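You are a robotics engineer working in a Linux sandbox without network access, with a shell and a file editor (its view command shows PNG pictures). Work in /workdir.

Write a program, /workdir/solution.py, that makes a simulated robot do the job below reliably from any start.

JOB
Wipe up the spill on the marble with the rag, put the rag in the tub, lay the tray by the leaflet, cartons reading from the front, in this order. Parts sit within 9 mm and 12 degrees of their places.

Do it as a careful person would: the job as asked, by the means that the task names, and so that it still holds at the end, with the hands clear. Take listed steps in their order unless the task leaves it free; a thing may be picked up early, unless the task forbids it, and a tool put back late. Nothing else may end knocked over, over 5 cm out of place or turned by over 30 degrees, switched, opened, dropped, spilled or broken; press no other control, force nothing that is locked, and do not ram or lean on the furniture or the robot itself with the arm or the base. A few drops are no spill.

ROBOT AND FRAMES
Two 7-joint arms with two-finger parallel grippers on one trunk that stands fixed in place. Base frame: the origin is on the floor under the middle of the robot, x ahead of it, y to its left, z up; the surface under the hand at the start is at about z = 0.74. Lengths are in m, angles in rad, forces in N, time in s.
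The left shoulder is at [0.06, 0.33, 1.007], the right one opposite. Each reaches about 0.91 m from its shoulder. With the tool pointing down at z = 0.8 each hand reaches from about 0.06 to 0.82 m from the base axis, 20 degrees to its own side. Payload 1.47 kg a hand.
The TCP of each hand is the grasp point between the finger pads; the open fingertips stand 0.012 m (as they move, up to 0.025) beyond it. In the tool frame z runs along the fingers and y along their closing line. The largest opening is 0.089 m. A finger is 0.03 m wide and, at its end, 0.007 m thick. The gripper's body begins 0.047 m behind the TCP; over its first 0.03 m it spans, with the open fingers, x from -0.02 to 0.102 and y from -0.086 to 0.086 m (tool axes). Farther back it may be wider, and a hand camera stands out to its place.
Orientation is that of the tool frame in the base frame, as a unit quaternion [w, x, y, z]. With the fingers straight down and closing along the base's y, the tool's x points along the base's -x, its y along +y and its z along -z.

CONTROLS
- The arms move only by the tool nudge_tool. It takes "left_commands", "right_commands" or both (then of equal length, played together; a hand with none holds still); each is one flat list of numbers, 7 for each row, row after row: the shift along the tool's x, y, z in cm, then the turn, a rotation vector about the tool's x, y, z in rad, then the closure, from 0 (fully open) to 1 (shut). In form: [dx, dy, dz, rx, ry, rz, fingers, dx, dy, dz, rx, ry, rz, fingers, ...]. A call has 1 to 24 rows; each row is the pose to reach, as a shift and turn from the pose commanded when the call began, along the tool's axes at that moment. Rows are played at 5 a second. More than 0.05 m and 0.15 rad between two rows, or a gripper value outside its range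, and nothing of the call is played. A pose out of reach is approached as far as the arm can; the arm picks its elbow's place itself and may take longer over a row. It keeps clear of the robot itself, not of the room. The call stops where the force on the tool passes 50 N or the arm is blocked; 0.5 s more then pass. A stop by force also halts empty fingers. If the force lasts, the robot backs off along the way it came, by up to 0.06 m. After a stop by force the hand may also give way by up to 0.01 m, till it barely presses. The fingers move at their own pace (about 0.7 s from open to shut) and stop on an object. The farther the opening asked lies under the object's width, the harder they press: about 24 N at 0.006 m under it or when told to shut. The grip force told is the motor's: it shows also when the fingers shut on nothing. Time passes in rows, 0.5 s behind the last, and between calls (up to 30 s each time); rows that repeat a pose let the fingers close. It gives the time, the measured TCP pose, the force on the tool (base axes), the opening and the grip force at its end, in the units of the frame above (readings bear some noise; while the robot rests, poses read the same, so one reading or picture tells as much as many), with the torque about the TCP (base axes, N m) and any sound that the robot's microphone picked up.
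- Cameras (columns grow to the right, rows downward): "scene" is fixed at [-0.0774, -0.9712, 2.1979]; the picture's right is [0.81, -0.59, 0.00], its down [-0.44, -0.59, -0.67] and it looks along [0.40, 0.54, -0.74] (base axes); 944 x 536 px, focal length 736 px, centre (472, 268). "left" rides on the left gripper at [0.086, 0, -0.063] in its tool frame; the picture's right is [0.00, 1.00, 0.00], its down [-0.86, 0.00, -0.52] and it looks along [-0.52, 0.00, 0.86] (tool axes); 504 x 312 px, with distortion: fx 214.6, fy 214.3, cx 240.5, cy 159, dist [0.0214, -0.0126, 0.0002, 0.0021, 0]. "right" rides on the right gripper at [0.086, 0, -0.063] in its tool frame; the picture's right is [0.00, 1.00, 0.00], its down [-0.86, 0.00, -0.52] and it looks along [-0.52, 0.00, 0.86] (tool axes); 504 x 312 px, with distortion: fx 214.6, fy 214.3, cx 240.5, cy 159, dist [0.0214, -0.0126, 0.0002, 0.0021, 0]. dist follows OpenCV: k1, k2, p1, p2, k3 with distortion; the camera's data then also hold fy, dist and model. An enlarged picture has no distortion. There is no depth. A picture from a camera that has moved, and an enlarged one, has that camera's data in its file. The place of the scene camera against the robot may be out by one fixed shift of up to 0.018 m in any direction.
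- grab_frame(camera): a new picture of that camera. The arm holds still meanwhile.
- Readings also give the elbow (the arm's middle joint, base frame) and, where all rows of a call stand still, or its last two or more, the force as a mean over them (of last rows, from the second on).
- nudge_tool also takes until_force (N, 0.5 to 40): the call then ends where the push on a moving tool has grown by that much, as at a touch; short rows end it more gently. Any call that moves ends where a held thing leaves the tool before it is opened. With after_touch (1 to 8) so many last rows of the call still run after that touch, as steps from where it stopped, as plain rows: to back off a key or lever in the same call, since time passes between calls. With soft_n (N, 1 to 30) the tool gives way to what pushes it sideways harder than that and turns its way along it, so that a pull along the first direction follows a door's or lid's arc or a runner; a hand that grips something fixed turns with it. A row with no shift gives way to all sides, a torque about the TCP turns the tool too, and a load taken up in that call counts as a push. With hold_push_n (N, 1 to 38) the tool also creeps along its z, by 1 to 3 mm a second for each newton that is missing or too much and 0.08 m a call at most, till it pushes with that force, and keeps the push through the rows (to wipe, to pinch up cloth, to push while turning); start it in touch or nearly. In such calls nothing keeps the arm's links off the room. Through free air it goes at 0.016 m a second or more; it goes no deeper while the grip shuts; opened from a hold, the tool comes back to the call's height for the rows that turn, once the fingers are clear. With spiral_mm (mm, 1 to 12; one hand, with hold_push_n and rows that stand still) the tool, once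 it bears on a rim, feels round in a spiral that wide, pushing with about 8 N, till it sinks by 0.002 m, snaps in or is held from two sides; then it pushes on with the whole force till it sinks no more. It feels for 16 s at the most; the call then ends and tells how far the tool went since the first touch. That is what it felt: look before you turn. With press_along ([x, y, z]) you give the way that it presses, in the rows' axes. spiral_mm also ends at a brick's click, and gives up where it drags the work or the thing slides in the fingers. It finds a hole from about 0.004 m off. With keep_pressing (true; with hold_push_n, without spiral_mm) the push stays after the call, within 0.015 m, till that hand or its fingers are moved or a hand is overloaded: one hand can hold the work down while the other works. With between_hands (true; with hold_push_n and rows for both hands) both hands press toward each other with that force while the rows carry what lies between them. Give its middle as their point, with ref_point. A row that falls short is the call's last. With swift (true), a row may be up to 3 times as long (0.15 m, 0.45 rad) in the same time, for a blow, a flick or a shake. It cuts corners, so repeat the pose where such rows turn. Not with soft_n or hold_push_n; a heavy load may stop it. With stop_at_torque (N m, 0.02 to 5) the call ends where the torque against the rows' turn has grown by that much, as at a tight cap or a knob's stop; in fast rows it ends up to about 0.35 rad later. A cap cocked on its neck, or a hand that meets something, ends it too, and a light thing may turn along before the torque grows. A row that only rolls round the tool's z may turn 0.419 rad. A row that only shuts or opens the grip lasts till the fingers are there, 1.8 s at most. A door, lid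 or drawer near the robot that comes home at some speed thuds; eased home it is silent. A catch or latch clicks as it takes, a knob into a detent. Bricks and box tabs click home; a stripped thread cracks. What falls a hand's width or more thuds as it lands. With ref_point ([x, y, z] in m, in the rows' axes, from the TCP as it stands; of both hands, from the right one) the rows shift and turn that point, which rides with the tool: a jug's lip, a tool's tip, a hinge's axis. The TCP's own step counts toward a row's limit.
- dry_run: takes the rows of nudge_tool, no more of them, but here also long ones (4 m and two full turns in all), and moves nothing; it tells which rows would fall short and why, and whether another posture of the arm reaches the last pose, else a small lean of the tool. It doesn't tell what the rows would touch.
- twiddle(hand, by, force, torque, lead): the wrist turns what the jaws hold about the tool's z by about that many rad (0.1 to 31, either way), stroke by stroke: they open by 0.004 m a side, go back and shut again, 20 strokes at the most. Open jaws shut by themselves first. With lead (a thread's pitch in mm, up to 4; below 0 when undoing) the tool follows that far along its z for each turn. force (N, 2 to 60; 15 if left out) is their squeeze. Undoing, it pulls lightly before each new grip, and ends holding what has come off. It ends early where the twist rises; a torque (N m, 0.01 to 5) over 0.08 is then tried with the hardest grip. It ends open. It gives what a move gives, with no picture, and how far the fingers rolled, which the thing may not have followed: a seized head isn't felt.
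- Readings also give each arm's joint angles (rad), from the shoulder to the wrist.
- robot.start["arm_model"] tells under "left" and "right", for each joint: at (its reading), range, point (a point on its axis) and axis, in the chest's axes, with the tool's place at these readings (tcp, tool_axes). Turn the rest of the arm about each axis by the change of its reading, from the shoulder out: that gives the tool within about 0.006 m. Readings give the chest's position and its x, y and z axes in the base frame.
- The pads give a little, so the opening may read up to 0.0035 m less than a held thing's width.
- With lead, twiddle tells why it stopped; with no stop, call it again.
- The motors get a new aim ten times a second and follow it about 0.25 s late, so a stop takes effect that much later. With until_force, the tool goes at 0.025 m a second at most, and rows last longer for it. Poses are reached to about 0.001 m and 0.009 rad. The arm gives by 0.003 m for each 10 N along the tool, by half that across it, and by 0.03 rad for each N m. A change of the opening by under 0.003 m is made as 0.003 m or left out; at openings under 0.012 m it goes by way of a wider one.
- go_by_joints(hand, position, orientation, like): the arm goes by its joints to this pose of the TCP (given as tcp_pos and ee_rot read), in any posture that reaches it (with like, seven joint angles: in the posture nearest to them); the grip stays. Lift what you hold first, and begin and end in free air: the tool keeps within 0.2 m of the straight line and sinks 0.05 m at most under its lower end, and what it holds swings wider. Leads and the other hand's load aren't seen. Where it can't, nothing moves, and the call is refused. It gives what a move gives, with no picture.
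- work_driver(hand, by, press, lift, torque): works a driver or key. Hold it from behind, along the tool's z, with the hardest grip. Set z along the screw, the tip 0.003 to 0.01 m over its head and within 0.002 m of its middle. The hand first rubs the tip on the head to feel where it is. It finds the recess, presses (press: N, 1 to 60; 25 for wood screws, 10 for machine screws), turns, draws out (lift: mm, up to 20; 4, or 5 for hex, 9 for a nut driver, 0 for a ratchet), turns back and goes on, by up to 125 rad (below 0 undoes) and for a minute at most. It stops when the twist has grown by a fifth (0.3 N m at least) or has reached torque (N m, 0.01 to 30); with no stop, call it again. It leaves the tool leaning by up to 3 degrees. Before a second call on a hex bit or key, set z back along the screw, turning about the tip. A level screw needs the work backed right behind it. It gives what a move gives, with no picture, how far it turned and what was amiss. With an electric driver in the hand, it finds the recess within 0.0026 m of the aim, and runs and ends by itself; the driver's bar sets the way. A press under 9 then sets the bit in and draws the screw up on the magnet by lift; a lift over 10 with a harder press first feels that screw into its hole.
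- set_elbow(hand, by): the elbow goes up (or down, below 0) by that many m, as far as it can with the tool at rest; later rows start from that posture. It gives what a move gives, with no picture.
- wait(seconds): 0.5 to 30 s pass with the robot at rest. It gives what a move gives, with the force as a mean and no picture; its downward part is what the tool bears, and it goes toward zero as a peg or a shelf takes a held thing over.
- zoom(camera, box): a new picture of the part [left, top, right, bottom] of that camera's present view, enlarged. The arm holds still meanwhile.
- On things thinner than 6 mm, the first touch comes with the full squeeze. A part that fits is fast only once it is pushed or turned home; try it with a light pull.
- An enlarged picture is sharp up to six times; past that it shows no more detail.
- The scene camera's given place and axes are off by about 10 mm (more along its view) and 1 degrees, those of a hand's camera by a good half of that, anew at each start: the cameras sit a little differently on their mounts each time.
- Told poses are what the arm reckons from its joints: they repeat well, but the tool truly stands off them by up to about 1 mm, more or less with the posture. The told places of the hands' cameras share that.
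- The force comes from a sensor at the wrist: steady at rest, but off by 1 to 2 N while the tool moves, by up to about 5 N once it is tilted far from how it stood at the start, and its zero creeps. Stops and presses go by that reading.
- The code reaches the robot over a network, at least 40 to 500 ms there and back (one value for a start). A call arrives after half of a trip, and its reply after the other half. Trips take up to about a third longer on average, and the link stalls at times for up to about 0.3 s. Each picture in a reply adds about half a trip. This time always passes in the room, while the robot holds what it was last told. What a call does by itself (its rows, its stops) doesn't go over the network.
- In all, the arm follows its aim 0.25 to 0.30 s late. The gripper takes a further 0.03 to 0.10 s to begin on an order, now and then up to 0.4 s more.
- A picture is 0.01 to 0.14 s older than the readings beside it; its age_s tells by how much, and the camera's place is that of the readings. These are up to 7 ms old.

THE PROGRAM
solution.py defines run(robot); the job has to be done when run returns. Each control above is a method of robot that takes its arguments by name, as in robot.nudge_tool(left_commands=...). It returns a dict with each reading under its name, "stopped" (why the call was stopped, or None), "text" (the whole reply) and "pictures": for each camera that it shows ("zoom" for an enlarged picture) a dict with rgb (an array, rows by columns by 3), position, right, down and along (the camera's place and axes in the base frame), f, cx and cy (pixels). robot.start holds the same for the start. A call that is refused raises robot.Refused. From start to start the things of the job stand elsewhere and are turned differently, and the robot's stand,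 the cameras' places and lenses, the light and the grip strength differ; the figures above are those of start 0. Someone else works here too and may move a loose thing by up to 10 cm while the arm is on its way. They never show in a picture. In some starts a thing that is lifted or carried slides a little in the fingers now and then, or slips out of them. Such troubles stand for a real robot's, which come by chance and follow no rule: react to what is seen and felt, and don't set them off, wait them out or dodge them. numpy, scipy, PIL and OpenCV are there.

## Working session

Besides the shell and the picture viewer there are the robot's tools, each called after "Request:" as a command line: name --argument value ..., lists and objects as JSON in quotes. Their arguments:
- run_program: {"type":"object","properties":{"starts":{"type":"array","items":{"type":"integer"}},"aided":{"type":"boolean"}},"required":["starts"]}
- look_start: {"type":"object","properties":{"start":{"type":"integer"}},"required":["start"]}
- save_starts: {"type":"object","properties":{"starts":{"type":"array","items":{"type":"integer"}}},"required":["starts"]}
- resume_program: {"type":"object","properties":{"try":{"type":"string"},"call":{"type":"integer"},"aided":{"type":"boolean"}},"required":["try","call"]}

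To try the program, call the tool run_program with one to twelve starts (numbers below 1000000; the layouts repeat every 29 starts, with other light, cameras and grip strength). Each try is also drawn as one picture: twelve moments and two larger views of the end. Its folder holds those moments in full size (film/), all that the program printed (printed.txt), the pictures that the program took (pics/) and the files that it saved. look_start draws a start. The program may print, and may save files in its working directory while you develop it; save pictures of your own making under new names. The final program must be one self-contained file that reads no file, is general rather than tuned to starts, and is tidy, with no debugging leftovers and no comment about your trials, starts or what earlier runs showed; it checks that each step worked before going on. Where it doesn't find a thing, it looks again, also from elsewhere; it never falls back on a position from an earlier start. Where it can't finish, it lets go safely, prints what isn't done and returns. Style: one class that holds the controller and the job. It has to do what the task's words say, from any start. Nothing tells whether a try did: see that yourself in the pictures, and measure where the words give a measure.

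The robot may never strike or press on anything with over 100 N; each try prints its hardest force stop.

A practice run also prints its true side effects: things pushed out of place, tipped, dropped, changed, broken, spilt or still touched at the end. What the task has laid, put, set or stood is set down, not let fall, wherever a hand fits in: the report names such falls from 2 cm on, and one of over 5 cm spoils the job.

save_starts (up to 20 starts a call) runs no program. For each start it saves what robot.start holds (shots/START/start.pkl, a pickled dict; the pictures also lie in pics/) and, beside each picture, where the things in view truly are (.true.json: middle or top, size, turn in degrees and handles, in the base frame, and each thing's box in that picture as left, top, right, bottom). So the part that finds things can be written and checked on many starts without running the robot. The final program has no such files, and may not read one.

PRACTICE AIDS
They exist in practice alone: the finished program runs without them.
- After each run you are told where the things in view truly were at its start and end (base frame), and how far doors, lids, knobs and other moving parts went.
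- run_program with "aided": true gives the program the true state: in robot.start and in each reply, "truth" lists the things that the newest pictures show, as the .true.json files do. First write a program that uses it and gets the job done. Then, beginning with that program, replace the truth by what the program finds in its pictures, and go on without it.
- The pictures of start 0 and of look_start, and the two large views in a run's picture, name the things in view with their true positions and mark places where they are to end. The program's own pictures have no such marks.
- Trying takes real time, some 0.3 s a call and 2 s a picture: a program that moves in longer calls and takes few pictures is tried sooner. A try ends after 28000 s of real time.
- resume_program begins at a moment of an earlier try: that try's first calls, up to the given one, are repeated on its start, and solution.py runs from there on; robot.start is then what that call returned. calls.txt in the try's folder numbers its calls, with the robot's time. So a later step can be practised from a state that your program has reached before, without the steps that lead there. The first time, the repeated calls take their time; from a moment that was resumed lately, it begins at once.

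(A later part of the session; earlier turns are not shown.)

Request:
run_program --starts '[316,317,318,319,320,321,322,323,324,325,326,327]'

```text
start 316: the program ran to its end; ended at 530 s after 292 calls; force stops 0; side effects: none; picture: runs/043_start316/film.png
truly, at the start (base frame, m): rag middle [0.558, -0.402, 0.751], its own corners [[0.521, -0.337, 0.743], [0.513, -0.354, 0.745], [0.494, -0.354, 0.743], [0.511, -0.341, 0.758]], 30% lying open; tub top [0.728, -0.45, 0.744], turned -90.0 degrees; guest tray middle [0.603, 0.022, 0.748], turned -85.0 degrees; dental kit carton middle [0.451, 0.301, 0.749], turned -106.0 degrees; comb carton middle [0.533, 0.301, 0.749], turned -91.0 degrees; soap carton middle [0.671, 0.39, 0.749], turned -9.0 degrees; shower cap carton middle [0.762, 0.22, 0.749], turned -56.0 degrees; sewing kit carton middle [0.639, 0.294, 0.749], turned -92.0 degrees; shampoo bottle middle [0.639, -0.227, 0.769], turned -49.0 degrees; conditioner bottle middle [0.745, -0.231, 0.769], turned -133.0 degrees; bath gel bottle middle [0.804, -0.104, 0.769], turned -149.0 degrees; tub middle [0.728, -0.45, 0.76], turned -90.0 degrees
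truly, at the end (base frame, m): rag middle [0.732, -0.451, 0.764], its own corners [[0.708, -0.427, 0.747], [0.701, -0.409, 0.747], [0.672, -0.406, 0.747], [0.689, -0.397, 0.753]], 24% lying open; tub top [0.728, -0.45, 0.744], turned -90.0 degrees; guest tray middle [0.603, 0.022, 0.748], turned -85.0 degrees; dental kit carton middle [0.596, -0.001, 0.752], turned -85.0 degrees; comb carton middle [0.551, -0.007, 0.752], turned -84.0 degrees; soap carton middle [0.644, 0.07, 0.752], turned -84.0 degrees; shower cap carton middle [0.649, 0.0, 0.752], turned -84.0 degrees; sewing kit carton middle [0.655, -0.064, 0.752], turned -84.0 degrees; shampoo bottle middle [0.641, 0.132, 0.772], turned -54.0 degrees; conditioner bottle middle [0.594, 0.128, 0.772], turned -97.0 degrees; bath gel bottle middle [0.546, 0.123, 0.772], turned -94.0 degrees
done: finding the things
done: wiping up the spill
done: putting the rag in the tub
the dental kit is in its place
the comb is in its place
the sewing kit is in its place
the shower cap is in its place
the soap is in its place
the bath gel is in its place
the conditioner is in its place
the shampoo is in its place
done: laying the tray

start 317: the program ran to its end; ended at 538 s after 346 calls; force stops 0; side effects: none; picture: runs/043_start317/film.png
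truly, at the start (base frame, m): rag middle [0.608, -0.352, 0.751], its own corners [[0.571, -0.287, 0.743], [0.563, -0.304, 0.745], [0.544, -0.304, 0.743], [0.561, -0.291, 0.758]], 30% lying open; tub top [0.778, -0.4, 0.744], turned -90.0 degrees; guest tray middle [0.601, 0.084, 0.748], turned -22.0 degrees; dental kit carton middle [0.527, 0.336, 0.749], turned -89.0 degrees; comb carton middle [0.635, 0.33, 0.749], turned -90.0 degrees; soap carton middle [0.817, 0.342, 0.749], turned -111.0 degrees; shower cap carton middle [0.728, 0.273, 0.749], turned -99.0 degrees; sewing kit carton middle [0.701, 0.36, 0.749], turned -115.0 degrees; shampoo bottle middle [0.709, -0.129, 0.769], turned 125.0 degrees; conditioner bottle middle [0.816, -0.087, 0.769], turned -137.0 degrees; bath gel bottle middle [0.632, -0.153, 0.769], turned 148.0 degrees
truly, at the end (base frame, m): rag middle [0.783, -0.406, 0.764], its own corners [[0.761, -0.382, 0.746], [0.748, -0.372, 0.747], [0.721, -0.361, 0.747], [0.738, -0.354, 0.748]], 24% lying open; tub top [0.778, -0.4, 0.744], turned -90.0 degrees; guest tray middle [0.603, 0.07, 0.748], turned -90.0 degrees; dental kit carton middle [0.595, 0.048, 0.752], turned -90.0 degrees; comb carton middle [0.549, 0.046, 0.752], turned -90.0 degrees; soap carton middle [0.647, 0.115, 0.752], turned -90.0 degrees; shower cap carton middle [0.649, 0.048, 0.752], turned -89.0 degrees; sewing kit carton middle [0.648, -0.019, 0.752], turned -89.0 degrees; shampoo bottle middle [0.652, 0.177, 0.772], turned 116.0 degrees; conditioner bottle middle [0.603, 0.174, 0.772], turned -67.0 degrees; bath gel bottle middle [0.555, 0.175, 0.772], turned 138.0 degrees
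done: finding the things
done: wiping up the spill
done: putting the rag in the tub
the dental kit is in its place
the comb is in its place
the sewing kit is in its place
the shower cap is in its place
the soap is in its place
the bath gel is in its place
the conditioner is in its place
the shampoo is in its place
done: laying the tray

start 318: the program ran to its end; ended at 522 s after 312 calls; force stops 0; side effects: none; picture: runs/043_start318/film.png
truly, at the start (base frame, m): rag middle [0.558, -0.302, 0.751], its own corners [[0.521, -0.237, 0.743], [0.513, -0.254, 0.745], [0.494, -0.254, 0.743], [0.511, -0.241, 0.758]], 30% lying open; tub top [0.728, -0.35, 0.744], turned -90.0 degrees; guest tray middle [0.614, 0.075, 0.748], turned -100.0 degrees; dental kit carton middle [0.435, 0.373, 0.749], turned -67.0 degrees; comb carton middle [0.586, 0.449, 0.749], turned -96.0 degrees; soap carton middle [0.812, 0.407, 0.749], turned -106.0 degrees; shower cap carton middle [0.768, 0.301, 0.749], turned -105.0 degrees; sewing kit carton middle [0.678, 0.403, 0.749], turned -86.0 degrees; shampoo bottle middle [0.782, 0.043, 0.769], turned -172.0 degrees; conditioner bottle middle [0.782, 0.156, 0.769], turned 46.0 degrees; bath gel bottle middle [0.587, -0.122, 0.769], turned 99.0 degrees; tub middle [0.728, -0.35, 0.76], turned -90.0 degrees; leaflet middle [0.954, 0.123, 0.873], turned -86.0 degrees
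truly, at the end (base frame, m): rag middle [0.732, -0.354, 0.763], its own corners [[0.704, -0.335, 0.747], [0.697, -0.317, 0.747], [0.669, -0.311, 0.747], [0.687, -0.303, 0.749]], 24% lying open; tub top [0.728, -0.35, 0.744], turned -90.0 degrees; guest tray middle [0.614, 0.075, 0.748], turned -100.0 degrees; dental kit carton middle [0.603, 0.054, 0.752], turned -100.0 degrees; comb carton middle [0.556, 0.062, 0.752], turned -99.0 degrees; soap carton middle [0.665, 0.111, 0.752], turned -99.0 degrees; shower cap carton middle [0.654, 0.046, 0.752], turned -99.0 degrees; sewing kit carton middle [0.643, -0.022, 0.752], turned -98.0 degrees; shampoo bottle middle [0.678, 0.171, 0.772], turned 178.0 degrees; conditioner bottle middle [0.631, 0.179, 0.772], turned 67.0 degrees; bath gel bottle middle [0.584, 0.186, 0.772], turned 99.0 degrees
done: finding the things
done: wiping up the spill
done: putting the rag in the tub
the dental kit is in its place
the comb is in its place
the sewing kit is in its place
the shower cap is in its place
the soap is in its place
the bath gel is in its place
the conditioner is in its place
the shampoo is in its place
done: laying the tray

start 319: the program ran to its end; ended at 671 s after 359 calls; force stops 0; side effects: none; picture: runs/043_start319/film.png
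truly, at the start (base frame, m): rag middle [0.558, -0.302, 0.751], its own corners [[0.521, -0.237, 0.743], [0.513, -0.254, 0.745], [0.494, -0.254, 0.743], [0.511, -0.241, 0.758]], 30% lying open; tub top [0.728, -0.35, 0.744], turned -90.0 degrees; guest tray middle [0.599, 0.097, 0.748], turned -80.0 degrees; dental kit carton middle [0.454, 0.406, 0.749], turned -102.0 degrees; comb carton middle [0.56, 0.385, 0.749], turned -86.0 degrees; soap carton middle [0.778, 0.484, 0.749], turned 116.0 degrees; shower cap carton middle [0.664, 0.344, 0.749], turned -73.0 degrees; sewing kit carton middle [0.679, 0.44, 0.749], turned -52.0 degrees; shampoo bottle middle [0.672, -0.165, 0.769], turned -137.0 degrees; conditioner bottle middle [0.585, -0.106, 0.769], turned -84.0 degrees; bath gel bottle middle [0.68, -0.094, 0.769], turned 9.0 degrees; tub middle [0.728, -0.35, 0.76], turned -90.0 degrees
truly, at the end (base frame, m): rag middle [0.73, -0.356, 0.764], its own corners [[0.708, -0.329, 0.747], [0.693, -0.318, 0.747], [0.668, -0.316, 0.747], [0.685, -0.305, 0.752]], 23% lying open; guest tray middle [0.599, 0.097, 0.748], turned -80.0 degrees; dental kit carton middle [0.594, 0.075, 0.752], turned -80.0 degrees; comb carton middle [0.549, 0.066, 0.752], turned -80.0 degrees; soap carton middle [0.635, 0.149, 0.752], turned -80.0 degrees; shower cap carton middle [0.646, 0.083, 0.752], turned -79.0 degrees; sewing kit carton middle [0.658, 0.017, 0.752], turned -80.0 degrees; shampoo bottle middle [0.629, 0.209, 0.772], turned -136.0 degrees; conditioner bottle middle [0.583, 0.202, 0.772], turned -83.0 degrees; bath gel bottle middle [0.534, 0.193, 0.772], turned 47.0 degrees
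done: finding the things
done: wiping up the spill
done: putting the rag in the tub
the dental kit is in its place
the comb is in its place
the sewing kit is in its place
the shower cap is in its place
the soap is in its place
the bath gel is in its place
the conditioner is in its place
the shampoo is in its place
done: laying the tray

start 320: the program ran to its end; ended at 500 s after 305 calls; force stops 0; side effects: none; picture: runs/043_start320/film.png
truly, at the start (base frame, m): rag middle [0.558, -0.202, 0.751], its own corners [[0.521, -0.137, 0.743], [0.513, -0.154, 0.745], [0.494, -0.154, 0.743], [0.511, -0.141, 0.758]], 30% lying open; tub top [0.728, -0.25, 0.744], turned -90.0 degrees; guest tray middle [0.617, 0.202, 0.748], turned -87.0 degrees; dental kit carton middle [0.44, 0.47, 0.749], turned -119.0 degrees; comb carton middle [0.572, 0.536, 0.749], turned -62.0 degrees; soap carton middle [0.754, 0.559, 0.749], turned 164.0 degrees; shower cap carton middle [0.674, 0.414, 0.749], turned -93.0 degrees; sewing kit carton middle [0.757, 0.433, 0.749], turned -111.0 degrees; shampoo bottle middle [0.77, 0.229, 0.769], turned 53.0 degrees; conditioner bottle middle [0.756, 0.037, 0.769], turned 91.0 degrees; bath gel bottle middle [0.723, -0.004, 0.769], turned 18.0 degrees; tub middle [0.728, -0.25, 0.76], turned -90.0 degrees
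truly, at the end (base frame, m): rag middle [0.731, -0.255, 0.764], its own corners [[0.703, -0.236, 0.747], [0.693, -0.22, 0.747], [0.667, -0.215, 0.747], [0.684, -0.206, 0.75]], 23% lying open; tub top [0.728, -0.25, 0.744], turned -90.0 degrees; guest tray middle [0.618, 0.202, 0.748], turned -87.0 degrees; dental kit carton middle [0.61, 0.179, 0.752], turned -87.0 degrees; comb carton middle [0.564, 0.176, 0.752], turned -87.0 degrees; soap carton middle [0.66, 0.249, 0.752], turned -87.0 degrees; shower cap carton middle [0.663, 0.183, 0.752], turned -87.0 degrees; sewing kit carton middle [0.667, 0.112, 0.752], turned -87.0 degrees; shampoo bottle middle [0.66, 0.31, 0.772], turned 66.0 degrees; conditioner bottle middle [0.612, 0.307, 0.772], turned 125.0 degrees; bath gel bottle middle [0.565, 0.305, 0.772], turned 52.0 degrees
done: finding the things
done: wiping up the spill
done: putting the rag in the tub
the dental kit is in its place
the comb slipped out of the hand
the comb is in its place
the sewing kit is in its place
the shower cap is in its place
the soap is in its place
the bath gel is in its place
the conditioner is in its place
the shampoo is in its place
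done: laying the tray

start 321: the program ran to its end; ended at 522 s after 322 calls; force stops 0; side effects: none; picture: runs/043_start321/film.png
truly, at the start (base frame, m): rag middle [0.558, -0.352, 0.751], its own corners [[0.521, -0.288, 0.743], [0.513, -0.304, 0.745], [0.494, -0.305, 0.743], [0.511, -0.292, 0.758]], 30% lying open; tub top [0.728, -0.4, 0.744], turned -90.0 degrees; guest tray middle [0.599, 0.081, 0.748], turned -90.0 degrees; dental kit carton middle [0.451, 0.293, 0.749], turned -97.0 degrees; comb carton middle [0.548, 0.388, 0.749], turned -71.0 degrees; soap carton middle [0.737, 0.453, 0.749], turned -77.0 degrees; shower cap carton middle [0.673, 0.265, 0.749], turned -90.0 degrees; sewing kit carton middle [0.657, 0.336, 0.749], turned -89.0 degrees; shampoo bottle middle [0.501, -0.261, 0.769], turned -94.0 degrees; conditioner bottle middle [0.625, -0.179, 0.769], turned 114.0 degrees; bath gel bottle middle [0.683, -0.264, 0.769], turned 76.0 degrees; tub middle [0.728, -0.4, 0.76], turned -90.0 degrees
truly, at the end (base frame, m): rag middle [0.731, -0.406, 0.764], its own corners [[0.703, -0.386, 0.747], [0.693, -0.374, 0.747], [0.667, -0.368, 0.747], [0.684, -0.358, 0.75]], 24% lying open; tub top [0.728, -0.4, 0.744], turned -90.0 degrees; guest tray middle [0.599, 0.081, 0.748], turned -90.0 degrees; dental kit carton middle [0.59, 0.06, 0.752], turned -91.0 degrees; comb carton middle [0.545, 0.057, 0.752], turned -90.0 degrees; soap carton middle [0.644, 0.125, 0.752], turned -90.0 degrees; shower cap carton middle [0.644, 0.057, 0.752], turned -91.0 degrees; sewing kit carton middle [0.643, -0.013, 0.752], turned -90.0 degrees; shampoo bottle middle [0.648, 0.185, 0.772], turned -84.0 degrees; conditioner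 bottle middle [0.6, 0.188, 0.772], turned 123.0 degrees; bath gel bottle middle [0.553, 0.186, 0.772], turned 126.0 degrees
done: finding the things
done: wiping up the spill
done: putting the rag in the tub
the dental kit is in its place
the comb is in its place
the sewing kit is in its place
the shower cap is in its place
the soap is in its place
the bath gel is in its place
the conditioner is in its place
the shampoo is in its place
done: laying the tray

start 322: the program ran to its end; ended at 501 s after 308 calls; force stops 0; side effects: none; picture: runs/043_start322/film.png
truly, at the start (base frame, m): rag middle [0.558, -0.302, 0.751], its own corners [[0.521, -0.237, 0.743], [0.513, -0.254, 0.745], [0.494, -0.254, 0.743], [0.511, -0.241, 0.758]], 30% lying open; tub top [0.728, -0.35, 0.744], turned -90.0 degrees; guest tray middle [0.597, 0.093, 0.748], turned -83.0 degrees; dental kit carton middle [0.471, 0.381, 0.749], turned -59.0 degrees; comb carton middle [0.579, 0.367, 0.749], turned -98.0 degrees; soap carton middle [0.731, 0.482, 0.749], turned -115.0 degrees; shower cap carton middle [0.655, 0.3, 0.749], turned -109.0 degrees; sewing kit carton middle [0.683, 0.403, 0.749], turned -86.0 degrees; shampoo bottle middle [0.647, -0.139, 0.769], turned 106.0 degrees; conditioner bottle middle [0.696, -0.135, 0.769], turned -108.0 degrees; bath gel bottle middle [0.816, -0.188, 0.769], turned 80.0 degrees; tub middle [0.728, -0.35, 0.76], turned -90.0 degrees
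truly, at the end (base frame, m): rag middle [0.732, -0.348, 0.766], its own corners [[0.709, -0.333, 0.747], [0.7, -0.305, 0.746], [0.672, -0.302, 0.747], [0.689, -0.293, 0.752]], 23% lying open; tub top [0.728, -0.35, 0.744], turned -90.0 degrees; guest tray middle [0.597, 0.093, 0.748], turned -83.0 degrees; dental kit carton middle [0.593, 0.07, 0.752], turned -84.0 degrees; comb carton middle [0.544, 0.065, 0.752], turned -83.0 degrees; soap carton middle [0.636, 0.143, 0.752], turned -84.0 degrees; shower cap carton middle [0.643, 0.075, 0.752], turned -83.0 degrees; sewing kit carton middle [0.651, 0.01, 0.752], turned -83.0 degrees; shampoo bottle middle [0.634, 0.204, 0.772], turned 143.0 degrees; conditioner bottle middle [0.587, 0.2, 0.772], turned -91.0 degrees; bath gel bottle middle [0.536, 0.192, 0.772], turned 156.0 degrees
done: finding the things
done: wiping up the spill
done: putting the rag in the tub
the dental kit is in its place
the comb is in its place
the sewing kit is in its place
the shower cap is in its place
the soap is in its place
the bath gel is in its place
the conditioner is in its place
the shampoo is in its place
done: laying the tray

start 323: the program ran to its end; ended at 603 s after 332 calls; force stops 0; side effects: none; picture: runs/043_start323/film.png
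truly, at the start (base frame, m): rag middle [0.558, -0.302, 0.751], its own corners [[0.521, -0.237, 0.743], [0.513, -0.254, 0.745], [0.494, -0.254, 0.743], [0.511, -0.241, 0.758]], 30% lying open; tub top [0.728, -0.35, 0.744], turned -90.0 degrees; guest tray middle [0.612, 0.095, 0.748], turned -86.0 degrees; dental kit carton middle [0.403, 0.386, 0.749], turned -54.0 degrees; comb carton middle [0.527, 0.386, 0.749], turned -77.0 degrees; soap carton middle [0.7, 0.536, 0.749], turned -30.0 degrees; shower cap carton middle [0.618, 0.334, 0.749], turned 43.0 degrees; sewing kit carton middle [0.684, 0.443, 0.749], turned -93.0 degrees; shampoo bottle middle [0.659, -0.111, 0.769], turned 172.0 degrees; conditioner bottle middle [0.744, 0.084, 0.769], turned 124.0 degrees; bath gel bottle middle [0.749, -0.114, 0.769], turned -141.0 degrees
truly, at the end (base frame, m): guest tray middle [0.612, 0.095, 0.748], turned -86.0 degrees; dental kit carton middle [0.606, 0.072, 0.752], turned -86.0 degrees; comb carton middle [0.558, 0.068, 0.752], turned -86.0 degrees; soap carton middle [0.653, 0.142, 0.752], turned -86.0 degrees; shower cap carton middle [0.658, 0.075, 0.752], turned -86.0 degrees; sewing kit carton middle [0.661, 0.008, 0.752], turned -86.0 degrees; shampoo bottle middle [0.652, 0.204, 0.772], turned -171.0 degrees; conditioner bottle middle [0.606, 0.199, 0.772], turned 138.0 degrees; bath gel bottle middle [0.556, 0.197, 0.772], turned -67.0 degrees
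done: finding the things
done: wiping up the spill
done: putting the rag in the tub
the dental kit is in its place
the comb is in its place
the sewing kit slipped out of the hand
the sewing kit is in its place
the shower cap is in its place
the soap is in its place
the bath gel is in its place
the conditioner is in its place
the shampoo is in its place
done: laying the tray

start 324: the program ran to its end; ended at 514 s after 297 calls; force stops 0; side effects: none; picture: runs/043_start324/film.png
truly, at the start (base frame, m): rag middle [0.558, -0.302, 0.751], its own corners [[0.521, -0.237, 0.743], [0.513, -0.254, 0.745], [0.494, -0.254, 0.743], [0.511, -0.241, 0.758]], 30% lying open; tub top [0.735, -0.243, 0.744], turned 78.0 degrees; guest tray middle [0.605, 0.102, 0.748], turned -84.0 degrees; dental kit carton middle [0.439, 0.4, 0.749], turned -88.0 degrees; comb carton middle [0.558, 0.422, 0.749], turned -93.0 degrees; soap carton middle [0.761, 0.494, 0.749], turned -100.0 degrees; shower cap carton middle [0.639, 0.304, 0.749], turned -75.0 degrees; sewing kit carton middle [0.752, 0.334, 0.749], turned -56.0 degrees; shampoo bottle middle [0.74, 0.02, 0.769], turned -125.0 degrees; conditioner bottle middle [0.585, -0.13, 0.769], turned -108.0 degrees; bath gel bottle middle [0.793, 0.111, 0.769], turned 26.0 degrees; tub middle [0.735, -0.243, 0.76], turned 78.0 degrees
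truly, at the end (base frame, m): rag middle [0.736, -0.248, 0.765], its own corners [[0.712, -0.213, 0.747], [0.702, -0.214, 0.748], [0.682, -0.201, 0.748], [0.7, -0.192, 0.753]], 23% lying open; tub top [0.735, -0.243, 0.744], turned 78.0 degrees; guest tray middle [0.605, 0.102, 0.748], turned -84.0 degrees; dental kit carton middle [0.6, 0.081, 0.752], turned -84.0 degrees; comb carton middle [0.552, 0.073, 0.752], turned -83.0 degrees; soap carton middle [0.643, 0.151, 0.752], turned -84.0 degrees; shower cap carton middle [0.652, 0.085, 0.752], turned -84.0 degrees; sewing kit carton middle [0.659, 0.017, 0.752], turned -84.0 degrees; shampoo bottle middle [0.641, 0.212, 0.772], turned -88.0 degrees; conditioner bottle middle [0.594, 0.207, 0.772], turned -92.0 degrees; bath gel bottle middle [0.545, 0.201, 0.772], turned -18.0 degrees
done: finding the things
done: wiping up the spill
done: putting the rag in the tub
the dental kit is in its place
the comb is in its place
the sewing kit is in its place
the shower cap is in its place
the soap is in its place
the bath gel is in its place
the conditioner is in its place
the shampoo is in its place
done: laying the tray

start 325: the program ran to its end; ended at 663 s after 368 calls; force stops 0; side effects: none; picture: runs/043_start325/film.png
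truly, at the start (base frame, m): rag middle [0.558, -0.302, 0.751], its own corners [[0.521, -0.237, 0.743], [0.513, -0.254, 0.745], [0.494, -0.254, 0.743], [0.511, -0.241, 0.758]], 30% lying open; tub top [0.728, -0.35, 0.744], turned -90.0 degrees; guest tray middle [0.596, 0.092, 0.748], turned -78.0 degrees; dental kit carton middle [0.405, 0.333, 0.749], turned 63.0 degrees; comb carton middle [0.532, 0.373, 0.749], turned -69.0 degrees; soap carton middle [0.707, 0.513, 0.749], turned 60.0 degrees; shower cap carton middle [0.714, 0.325, 0.749], turned -65.0 degrees; sewing kit carton middle [0.68, 0.414, 0.749], turned -108.0 degrees; shampoo bottle middle [0.615, -0.115, 0.769], turned -142.0 degrees; conditioner bottle middle [0.744, -0.016, 0.769], turned -106.0 degrees; bath gel bottle middle [0.592, -0.198, 0.769], turned 136.0 degrees; tub middle [0.728, -0.35, 0.76], turned -90.0 degrees; leaflet middle [0.927, 0.092, 0.873], turned -84.0 degrees
truly, at the end (base frame, m): rag middle [0.731, -0.351, 0.765], its own corners [[0.708, -0.331, 0.747], [0.698, -0.313, 0.746], [0.67, -0.308, 0.747], [0.687, -0.299, 0.75]], 23% lying open; tub top [0.728, -0.35, 0.744], turned -90.0 degrees; guest tray middle [0.596, 0.092, 0.748], turned -78.0 degrees; dental kit carton middle [0.593, 0.069, 0.752], turned -78.0 degrees; comb carton middle [0.547, 0.061, 0.752], turned -78.0 degrees; soap carton middle [0.63, 0.144, 0.752], turned -78.0 degrees; shower cap carton middle [0.643, 0.078, 0.752], turned -78.0 degrees; sewing kit carton middle [0.659, 0.014, 0.752], turned -78.0 degrees; shampoo bottle middle [0.622, 0.205, 0.772], turned -140.0 degrees; conditioner bottle middle [0.574, 0.195, 0.772], turned 176.0 degrees; bath gel bottle middle [0.527, 0.185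, 0.772], turned 139.0 degrees
done: finding the things
the bath gel slipped out of the hand
done: wiping up the spill
done: putting the rag in the tub
the dental kit is in its place
the comb is in its place
the sewing kit is in its place
the shower cap is in its place
the soap slipped out of the hand
the soap is in its place
the bath gel is in its place
the conditioner is in its place
the shampoo is in its place
done: laying the tray

start 326: the program ran to its end; ended at 543 s after 287 calls; force stops 0; side effects: none; picture: runs/043_start326/film.png
truly, at the start (base frame, m): rag middle [0.558, -0.302, 0.751], its own corners [[0.521, -0.237, 0.743], [0.513, -0.254, 0.745], [0.494, -0.254, 0.743], [0.511, -0.241, 0.758]], 30% lying open; tub top [0.745, -0.251, 0.744], turned 86.0 degrees; guest tray middle [0.596, 0.087, 0.748], turned -87.0 degrees; dental kit carton middle [0.429, 0.394, 0.749], turned -78.0 degrees; comb carton middle [0.556, 0.367, 0.749], turned -77.0 degrees; soap carton middle [0.739, 0.483, 0.749], turned -117.0 degrees; shower cap carton middle [0.678, 0.31, 0.749], turned -114.0 degrees; sewing kit carton middle [0.661, 0.398, 0.749], turned -88.0 degrees; shampoo bottle middle [0.781, -0.106, 0.769], turned -161.0 degrees; conditioner bottle middle [0.752, 0.224, 0.769], turned -48.0 degrees; bath gel bottle middle [0.727, -0.091, 0.769], turned 63.0 degrees
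truly, at the end (base frame, m): rag middle [0.748, -0.25, 0.765], its own corners [[0.726, -0.226, 0.747], [0.718, -0.208, 0.746], [0.691, -0.201, 0.747], [0.709, -0.194, 0.751]], 23% lying open; tub top [0.745, -0.251, 0.744], turned 86.0 degrees; guest tray middle [0.596, 0.087, 0.748], turned -87.0 degrees; dental kit carton middle [0.588, 0.063, 0.752], turned -87.0 degrees; comb carton middle [0.542, 0.062, 0.752], turned -86.0 degrees; soap carton middle [0.637, 0.134, 0.752], turned -86.0 degrees; shower cap carton middle [0.641, 0.067, 0.752], turned -87.0 degrees; sewing kit carton middle [0.645, 0.0, 0.752], turned -87.0 degrees; shampoo bottle middle [0.638, 0.195, 0.772], turned 152.0 degrees; conditioner bottle middle [0.589, 0.192, 0.772], turned -34.0 degrees; bath gel bottle middle [0.541, 0.189, 0.772], turned 38.0 degrees
done: finding the things
done: wiping up the spill
done: putting the rag in the tub
the dental kit is in its place
the comb is in its place
the sewing kit is in its place
the shower cap is in its place
the soap is in its place
the bath gel is in its place
the conditioner is in its place
the shampoo is in its place
done: laying the tray

start 327: the program ran to its end; ended at 523 s after 306 calls; force stops 0; side effects: none; picture: runs/043_start327/film.png
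truly, at the start (base frame, m): rag middle [0.558, -0.302, 0.751], its own corners [[0.521, -0.238, 0.743], [0.513, -0.254, 0.745], [0.494, -0.255, 0.743], [0.511, -0.242, 0.758]], 30% lying open; tub top [0.728, -0.35, 0.744], turned -90.0 degrees; guest tray middle [0.56, 0.082, 0.748], turned 19.0 degrees; dental kit carton middle [0.525, 0.428, 0.749], turned -78.0 degrees; comb carton middle [0.596, 0.331, 0.749], turned -90.0 degrees; soap carton middle [0.745, 0.4, 0.749], turned -83.0 degrees; shower cap carton middle [0.667, 0.324, 0.749], turned 88.0 degrees; sewing kit carton middle [0.661, 0.447, 0.749], turned -80.0 degrees; shampoo bottle middle [0.663, -0.182, 0.769], turned -151.0 degrees; conditioner bottle middle [0.799, 0.233, 0.769], turned -133.0 degrees; bath gel bottle middle [0.752, 0.271, 0.769], turned 79.0 degrees; tub middle [0.728, -0.35, 0.76], turned -90.0 degrees; leaflet middle [0.97, 0.066, 0.873], turned -90.0 degrees
truly, at the end (base frame, m): rag middle [0.731, -0.356, 0.764], its own corners [[0.702, -0.335, 0.747], [0.692, -0.325, 0.747], [0.667, -0.314, 0.75], [0.685, -0.304, 0.752]], 24% lying open; tub top [0.728, -0.35, 0.744], turned -90.0 degrees; guest tray middle [0.563, 0.06, 0.748], turned 85.0 degrees; dental kit carton middle [0.554, 0.039, 0.752], turned -95.0 degrees; comb carton middle [0.507, 0.043, 0.752], turned -94.0 degrees; soap carton middle [0.61, 0.102, 0.752], turned -94.0 degrees; shower cap carton middle [0.605, 0.035, 0.752], turned -93.0 degrees; sewing kit carton middle [0.601, -0.032, 0.752], turned -94.0 degrees; shampoo bottle middle [0.619, 0.162, 0.772], turned -146.0 degrees; conditioner bottle middle [0.571, 0.165, 0.772], turned -127.0 degrees; bath gel bottle middle [0.523, 0.168,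 0.772], turned 4.0 degrees
done: finding the things
done: wiping up the spill
done: putting the rag in the tub
the dental kit is in its place
the comb is in its place
the sewing kit is in its place
the shower cap is in its place
the soap is in its place
the bath gel is in its place
the conditioner is in its place
the shampoo is in its place
done: laying the tray
```

```bash
cd /workdir && md5sum solution.py dev/cand_043.py && cat dev/chk.py && PYTHONPATH=dev:$PYTHONPATH python3 dev/chk.py <<'EOF'
316: .603 .022 -85; .596 -.001 -85; .551 -.007 -84; .644 .07 -84; .649 0 -84; .655 -.064 -84; .641 .132; .594 .128; .546 .123
317: .603 .07 -90; .595 .048 -90; .549 .046 -90; .647 .115 -90; .649 .048 -89; .648 -.019 -89; .652 .177; .603 .174; .555 .175
318: .614 .075 -100; .603 .054 -100; .556 .062 -99; .665 .111 -99; .654 .046 -99; .643 -.022 -98; .678 .171; .631 .179; .584 .186
319: .599 .097 -80; .594 .075 -80; .549 .066 -80; .635 .149 -80; .646 .083 -79; .658 .017 -80; .629 .209; .583 .202; .534 .193
320: .618 .202 -87; .61 .179 -87; .564 .176 -87; .66 .249 -87; .663 .183 -87; .667 .112 -87; .66 .31; .612 .307; .565 .305
321: .599 .081 -90; .59 .06 -91; .545 .057 -90; .644 .125 -90; .644 .057 -91; .643 -.013 -90; .648 .185; .6 .188; .553 .186
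322: .597 .093 -83; .593 .07 -84; .544 .065 -83; .636 .143 -84; .643 .075 -83; .651 .01 -83; .634 .204; .587 .2; .536 .192
323: .612 .095 -86; .606 .072 -86; .558 .068 -86; .653 .142 -86; .658 .075 -86; .661 .008 -86; .652 .204; .606 .199; .556 .197
324: .605 .102 -84; .6 .081 -84; .552 .073 -83; .643 .151 -84; .652 .085 -84; .659 .017 -84; .641 .212; .594 .207; .545 .201
325: .596 .092 -78; .593 .069 -78; .547 .061 -78; .63 .144 -78; .643 .078 -78; .659 .014 -78; .622 .205; .574 .195; .527 .185
326: .596 .087 -87; .588 .063 -87; .542 .062 -86; .637 .134 -86; .641 .067 -87; .645 0 -87; .638 .195; .589 .192; .541 .189
327: .563 .06 85; .554 .039 -95; .507 .043 -94; .61 .102 -94; .605 .035 -93; .601 -.032 -94; .619 .162; .571 .165; .523 .168
EOF
```

```text
5536a52c9be3e125521793409ee340e8  solution.py
5536a52c9be3e125521793409ee340e8  dev/cand_043.py
"""paste 'start: tray x y yaw; dental x y yaw; comb; soap; cap; sewing; shampoo x y z; cond; gel' lines on stdin"""
import sys,numpy as np
sys.path.insert(0,'/workdir/dev')
from sol import PLACES,wrap
N=['dental kit','comb','soap','shower cap','sewing kit','shampoo','conditioner','bath gel']
for l in sys.stdin:
    if ':' not in l: continue
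    s,r=l.split(':'); R=[[float(x) for x in p.split()] for p in r.split(';')]
    yaw=np.radians(-90+wrap(R[0][2]+90,180)); c,sn=np.cos(yaw),np.sin(yaw); d=[];t=[]
    for n,p in zip(N,R[1:]):
        x,y=p[0]-R[0][0],p[1]-R[0][1]; d.append(1000*np.hypot(c*x+sn*y-PLACES[n][0],c*y-sn*x-PLACES[n][1]))
        if len(p)>2: t.append(abs(wrap(p[2]-np.degrees(yaw),360)))
    print(s,'worst %.1f mm %.0f deg'%(max(d),max(t)),N[int(np.argmax(d))])
316 worst 3.9 mm 1 deg shower cap
317 worst 2.2 mm 1 deg comb
318 worst 2.1 mm 2 deg bath gel
319 worst 2.5 mm 1 deg conditioner
320 worst 3.4 mm 0 deg sewing kit
321 worst 5.0 mm 1 deg sewing kit
322 worst 3.4 mm 1 deg conditioner
323 worst 2.2 mm 0 deg conditioner
324 worst 2.2 mm 1 deg dental kit
325 worst 2.0 mm 0 deg comb
326 worst 2.0 mm 1 deg bath gel
327 worst 2.3 mm 2 deg bath gel
```

```bash
cd /workdir && cat dev/spillchk.py && PYTHONPATH=dev:$PYTHONPATH python3 dev/spillchk.py 043; ls runs | grep 043; ls runs/043_start323
```

```text
"""before/after views of the spill's place, from a run's own hand pictures"""
import sys,glob,json,cv2,numpy as np
sys.path.insert(0,'/workdir/dev')
import sol as S
def load(f):
    p=json.load(open(f[:-4]+'.json')); p['rgb']=cv2.imread(f)[...,::-1].copy(); return S.straighten(p)
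def num(f): return int(f.split('/')[-1].split('_')[0])
rows=[]
for d in sorted(glob.glob(f'/workdir/runs/{sys.argv[1]}_start*')):
    F=sorted([f for f in glob.glob(d+'/pics/*.png') if f.endswith(('left.png','right.png')) and num(f)>0],key=num)
    first=F[:10]; pts=[]
    for cam in ('left','right'):
        V=[load(f) for f in first if f.endswith(cam+'.png')]; w=S.marble_colour(V)
        for v in V:
            S.add_colours(v,w)
            m=S.morph(S.colour_mask(v,'spill')&(v.shade<0.9)&(v.shade>0.35),cv2.MORPH_OPEN,2)
            for b in S.blobs(m,150)[:1]:
                P=S.unproject(v,S.pixels_of(b),S.TABLE); pts.append((b.sum(),P.mean(0)))
    pts=[p for p in pts if 0.3<p[1][0]<0.85 and abs(p[1][1])<0.6]
    c=max(pts,key=lambda p:p[0])[1]
    t=np.linspace(0.13,-0.13,150); G=np.stack(np.broadcast_arrays(c[0]+t[:,None],c[1]+t[None,:],S.TABLE),-1)
    core=G[40:110,40:110]
    def tile(f):
        v=load(f); px=S.project(v,G); im=S.sample(v.rgb*v.valid[...,None],px).clip(0,255).astype(np.uint8)[...,::-1].copy()
        ok=S.sample(v.valid,S.project(v,core)); g=S.sample(v.rgb,S.project(v,core))
        return im,ok.mean(),(g.max(2)>45).mean(),np.linalg.norm(v.position-c)
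    T=[(f,*tile(f)) for f in F]
    good=[x for x in T if x[2]>0.99 and x[3]>0.97]
    a=min([x for x in good if x[0] in first] or T[:1],key=lambda x:x[4])
    late=[x for x in good if num(x[0])>0.55*num(F[-1])] or good[-3:]
    late=sorted(sorted(late,key=lambda x:x[4])[:3],key=lambda x:num(x[0]))
    r=[]
    for x in [a]+late+[None]*(3-len(late)):
        im=np.zeros((150,150,3),np.uint8) if x is None else (255*(x[1]/255.)**0.8).astype(np.uint8)
        if x: s=f'{d.split("start")[-1]}:{num(x[0])}'; cv2.putText(im,s,(3,14),0,0.45,(0,0,0),3); cv2.putText(im,s,(3,14),0,0.45,(0,255,255),1)
        r.append(im)
    rows.append(np.hstack(r+[np.full((150,12,3),255,np.uint8)])); print(d[-8:],c.round(3))
if len(rows)%2: rows.append(rows[0]*0)
cv2.imwrite('/workdir/tmp/a.png',np.vstack([np.hstack(rows[i:i+2]) for i in range(0,len(rows),2)]))
start316 [ 0.556 -0.248  0.74 ]
start317 [ 0.609 -0.19   0.74 ]
start318 [ 0.558 -0.144  0.74 ]
start319 [ 0.557 -0.143  0.74 ]
start320 [ 0.563 -0.055  0.74 ]
start321 [ 0.565 -0.205  0.74 ]
start322 [ 0.559 -0.146  0.74 ]
start323 [ 0.565 -0.142  0.74 ]
start324 [ 0.553 -0.148  0.74 ]
start325 [ 0.555 -0.147  0.74 ]
start326 [ 0.555 -0.153  0.74 ]
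start327 [ 0.559 -0.137  0.74 ]
043_start316
043_start317
043_start318
043_start319
043_start320
043_start321
043_start322
043_start323
043_start324
043_start325
043_start326
043_start327
calls.txt
film
film.png
pics
printed.txt
solution.py
```

View /workdir/tmp/a.png

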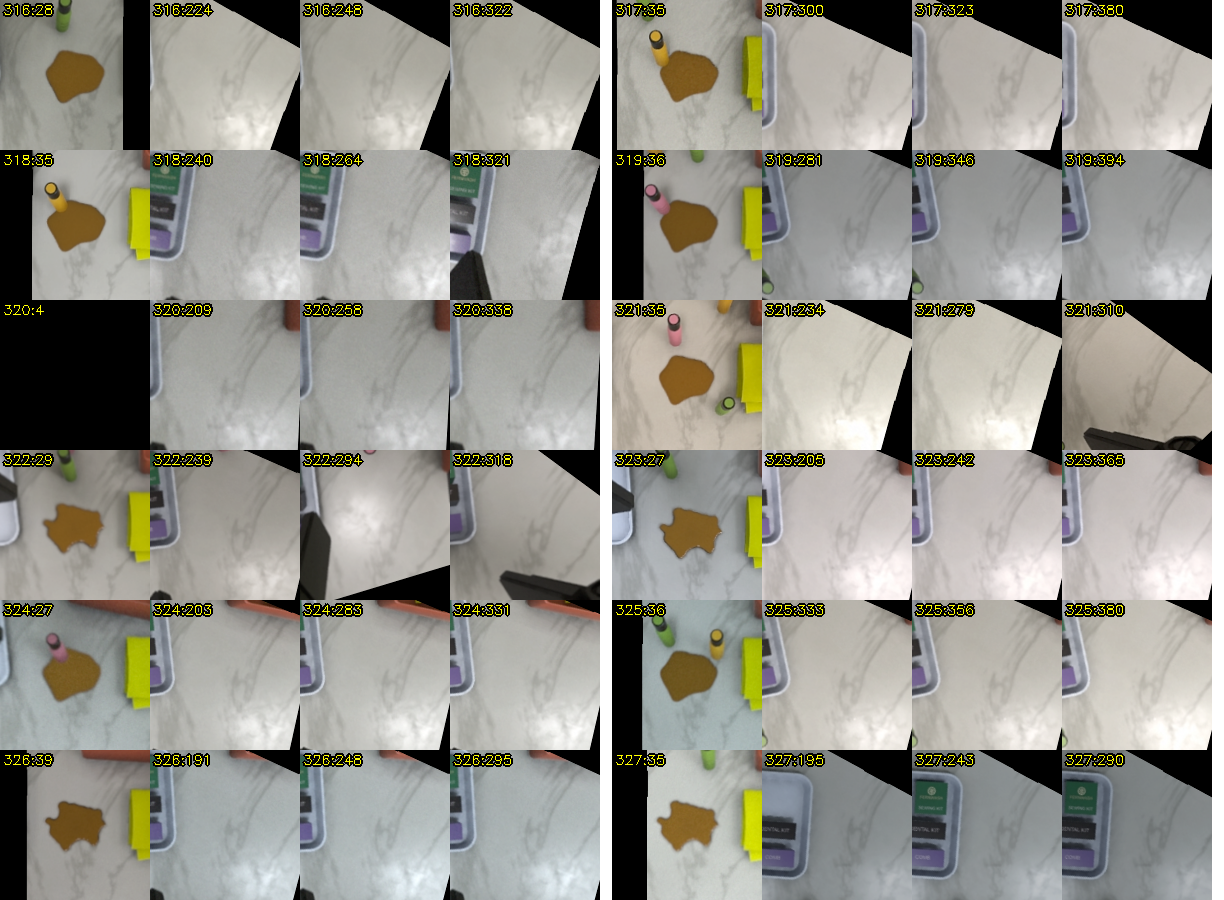

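View /workdir/runs/043_start323/film.png

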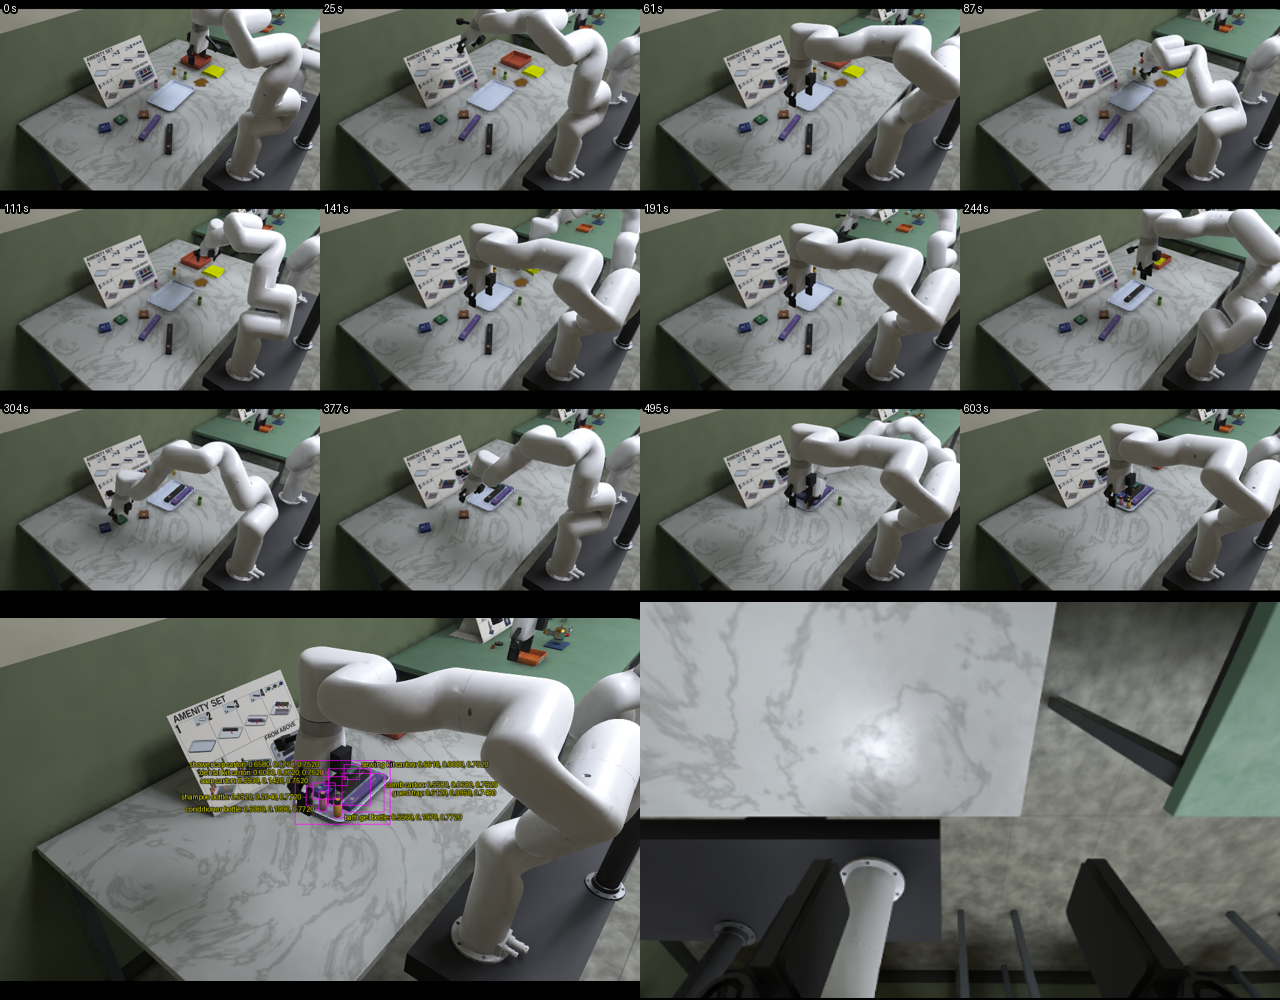

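```bash
cd /workdir && for d in runs/043_start3*; do echo "== $d"; cat $d/printed.txt | head -30; done
```

```text
== runs/043_start316
done: finding the things
done: wiping up the spill
done: putting the rag in the tub
the dental kit is in its place
the comb is in its place
the sewing kit is in its place
the shower cap is in its place
the soap is in its place
the bath gel is in its place
the conditioner is in its place
the shampoo is in its place
done: laying the tray
== runs/043_start317
done: finding the things
done: wiping up the spill
done: putting the rag in the tub
the dental kit is in its place
the comb is in its place
the sewing kit is in its place
the shower cap is in its place
the soap is in its place
the bath gel is in its place
the conditioner is in its place
the shampoo is in its place
done: laying the tray
== runs/043_start318
done: finding the things
done: wiping up the spill
done: putting the rag in the tub
the dental kit is in its place
the comb is in its place
the sewing kit is in its place
the shower cap is in its place
the soap is in its place
the bath gel is in its place
the conditioner is in its place
the shampoo is in its place
done: laying the tray
== runs/043_start319
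done: finding the things
done: wiping up the spill
done: putting the rag in the tub
the dental kit is in its place
the comb is in its place
the sewing kit is in its place
the shower cap is in its place
the soap is in its place
the bath gel is in its place
the conditioner is in its place
the shampoo is in its place
done: laying the tray
== runs/043_start320
done: finding the things
done: wiping up the spill
done: putting the rag in the tub
the dental kit is in its place
the comb slipped out of the hand
the comb is in its place
the sewing kit is in its place
the shower cap is in its place
the soap is in its place
the bath gel is in its place
the conditioner is in its place
the shampoo is in its place
done: laying the tray
== runs/043_start321
done: finding the things
done: wiping up the spill
done: putting the rag in the tub
the dental kit is in its place
the comb is in its place
the sewing kit is in its place
the shower cap is in its place
the soap is in its place
the bath gel is in its place
the conditioner is in its place
the shampoo is in its place
done: laying the tray
== runs/043_start322
done: finding the things
done: wiping up the spill
done: putting the rag in the tub
the dental kit is in its place
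the comb is in its place
the sewing kit is in its place
the shower cap is in its place
the soap is in its place
the bath gel is in its place
the conditioner is in its place
the shampoo is in its place
done: laying the tray
== runs/043_start323
done: finding the things
done: wiping up the spill
done: putting the rag in the tub
the dental kit is in its place
the comb is in its place
the sewing kit slipped out of the hand
the sewing kit is in its place
the shower cap is in its place
the soap is in its place
the bath gel is in its place
the conditioner is in its place
the shampoo is in its place
done: laying the tray
== runs/043_start324
done: finding the things
done: wiping up the spill
done: putting the rag in the tub
the dental kit is in its place
the comb is in its place
the sewing kit is in its place
the shower cap is in its place
the soap is in its place
the bath gel is in its place
the conditioner is in its place
the shampoo is in its place
done: laying the tray
== runs/043_start325
done: finding the things
the bath gel slipped out of the hand
done: wiping up the spill
done: putting the rag in the tub
the dental kit is in its place
the comb is in its place
the sewing kit is in its place
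the shower cap is in its place
the soap slipped out of the hand
the soap is in its place
the bath gel is in its place
the conditioner is in its place
the shampoo is in its place
done: laying the tray
== runs/043_start326
done: finding the things
done: wiping up the spill
done: putting the rag in the tub
the dental kit is in its place
the comb is in its place
the sewing kit is in its place
the shower cap is in its place
the soap is in its place
the bath gel is in its place
the conditioner is in its place
the shampoo is in its place
done: laying the tray
== runs/043_start327
done: finding the things
done: wiping up the spill
done: putting the rag in the tub
the dental kit is in its place
the comb is in its place
the sewing kit is in its place
the shower cap is in its place
the soap is in its place
the bath gel is in its place
the conditioner is in its place
the shampoo is in its place
done: laying the tray
```

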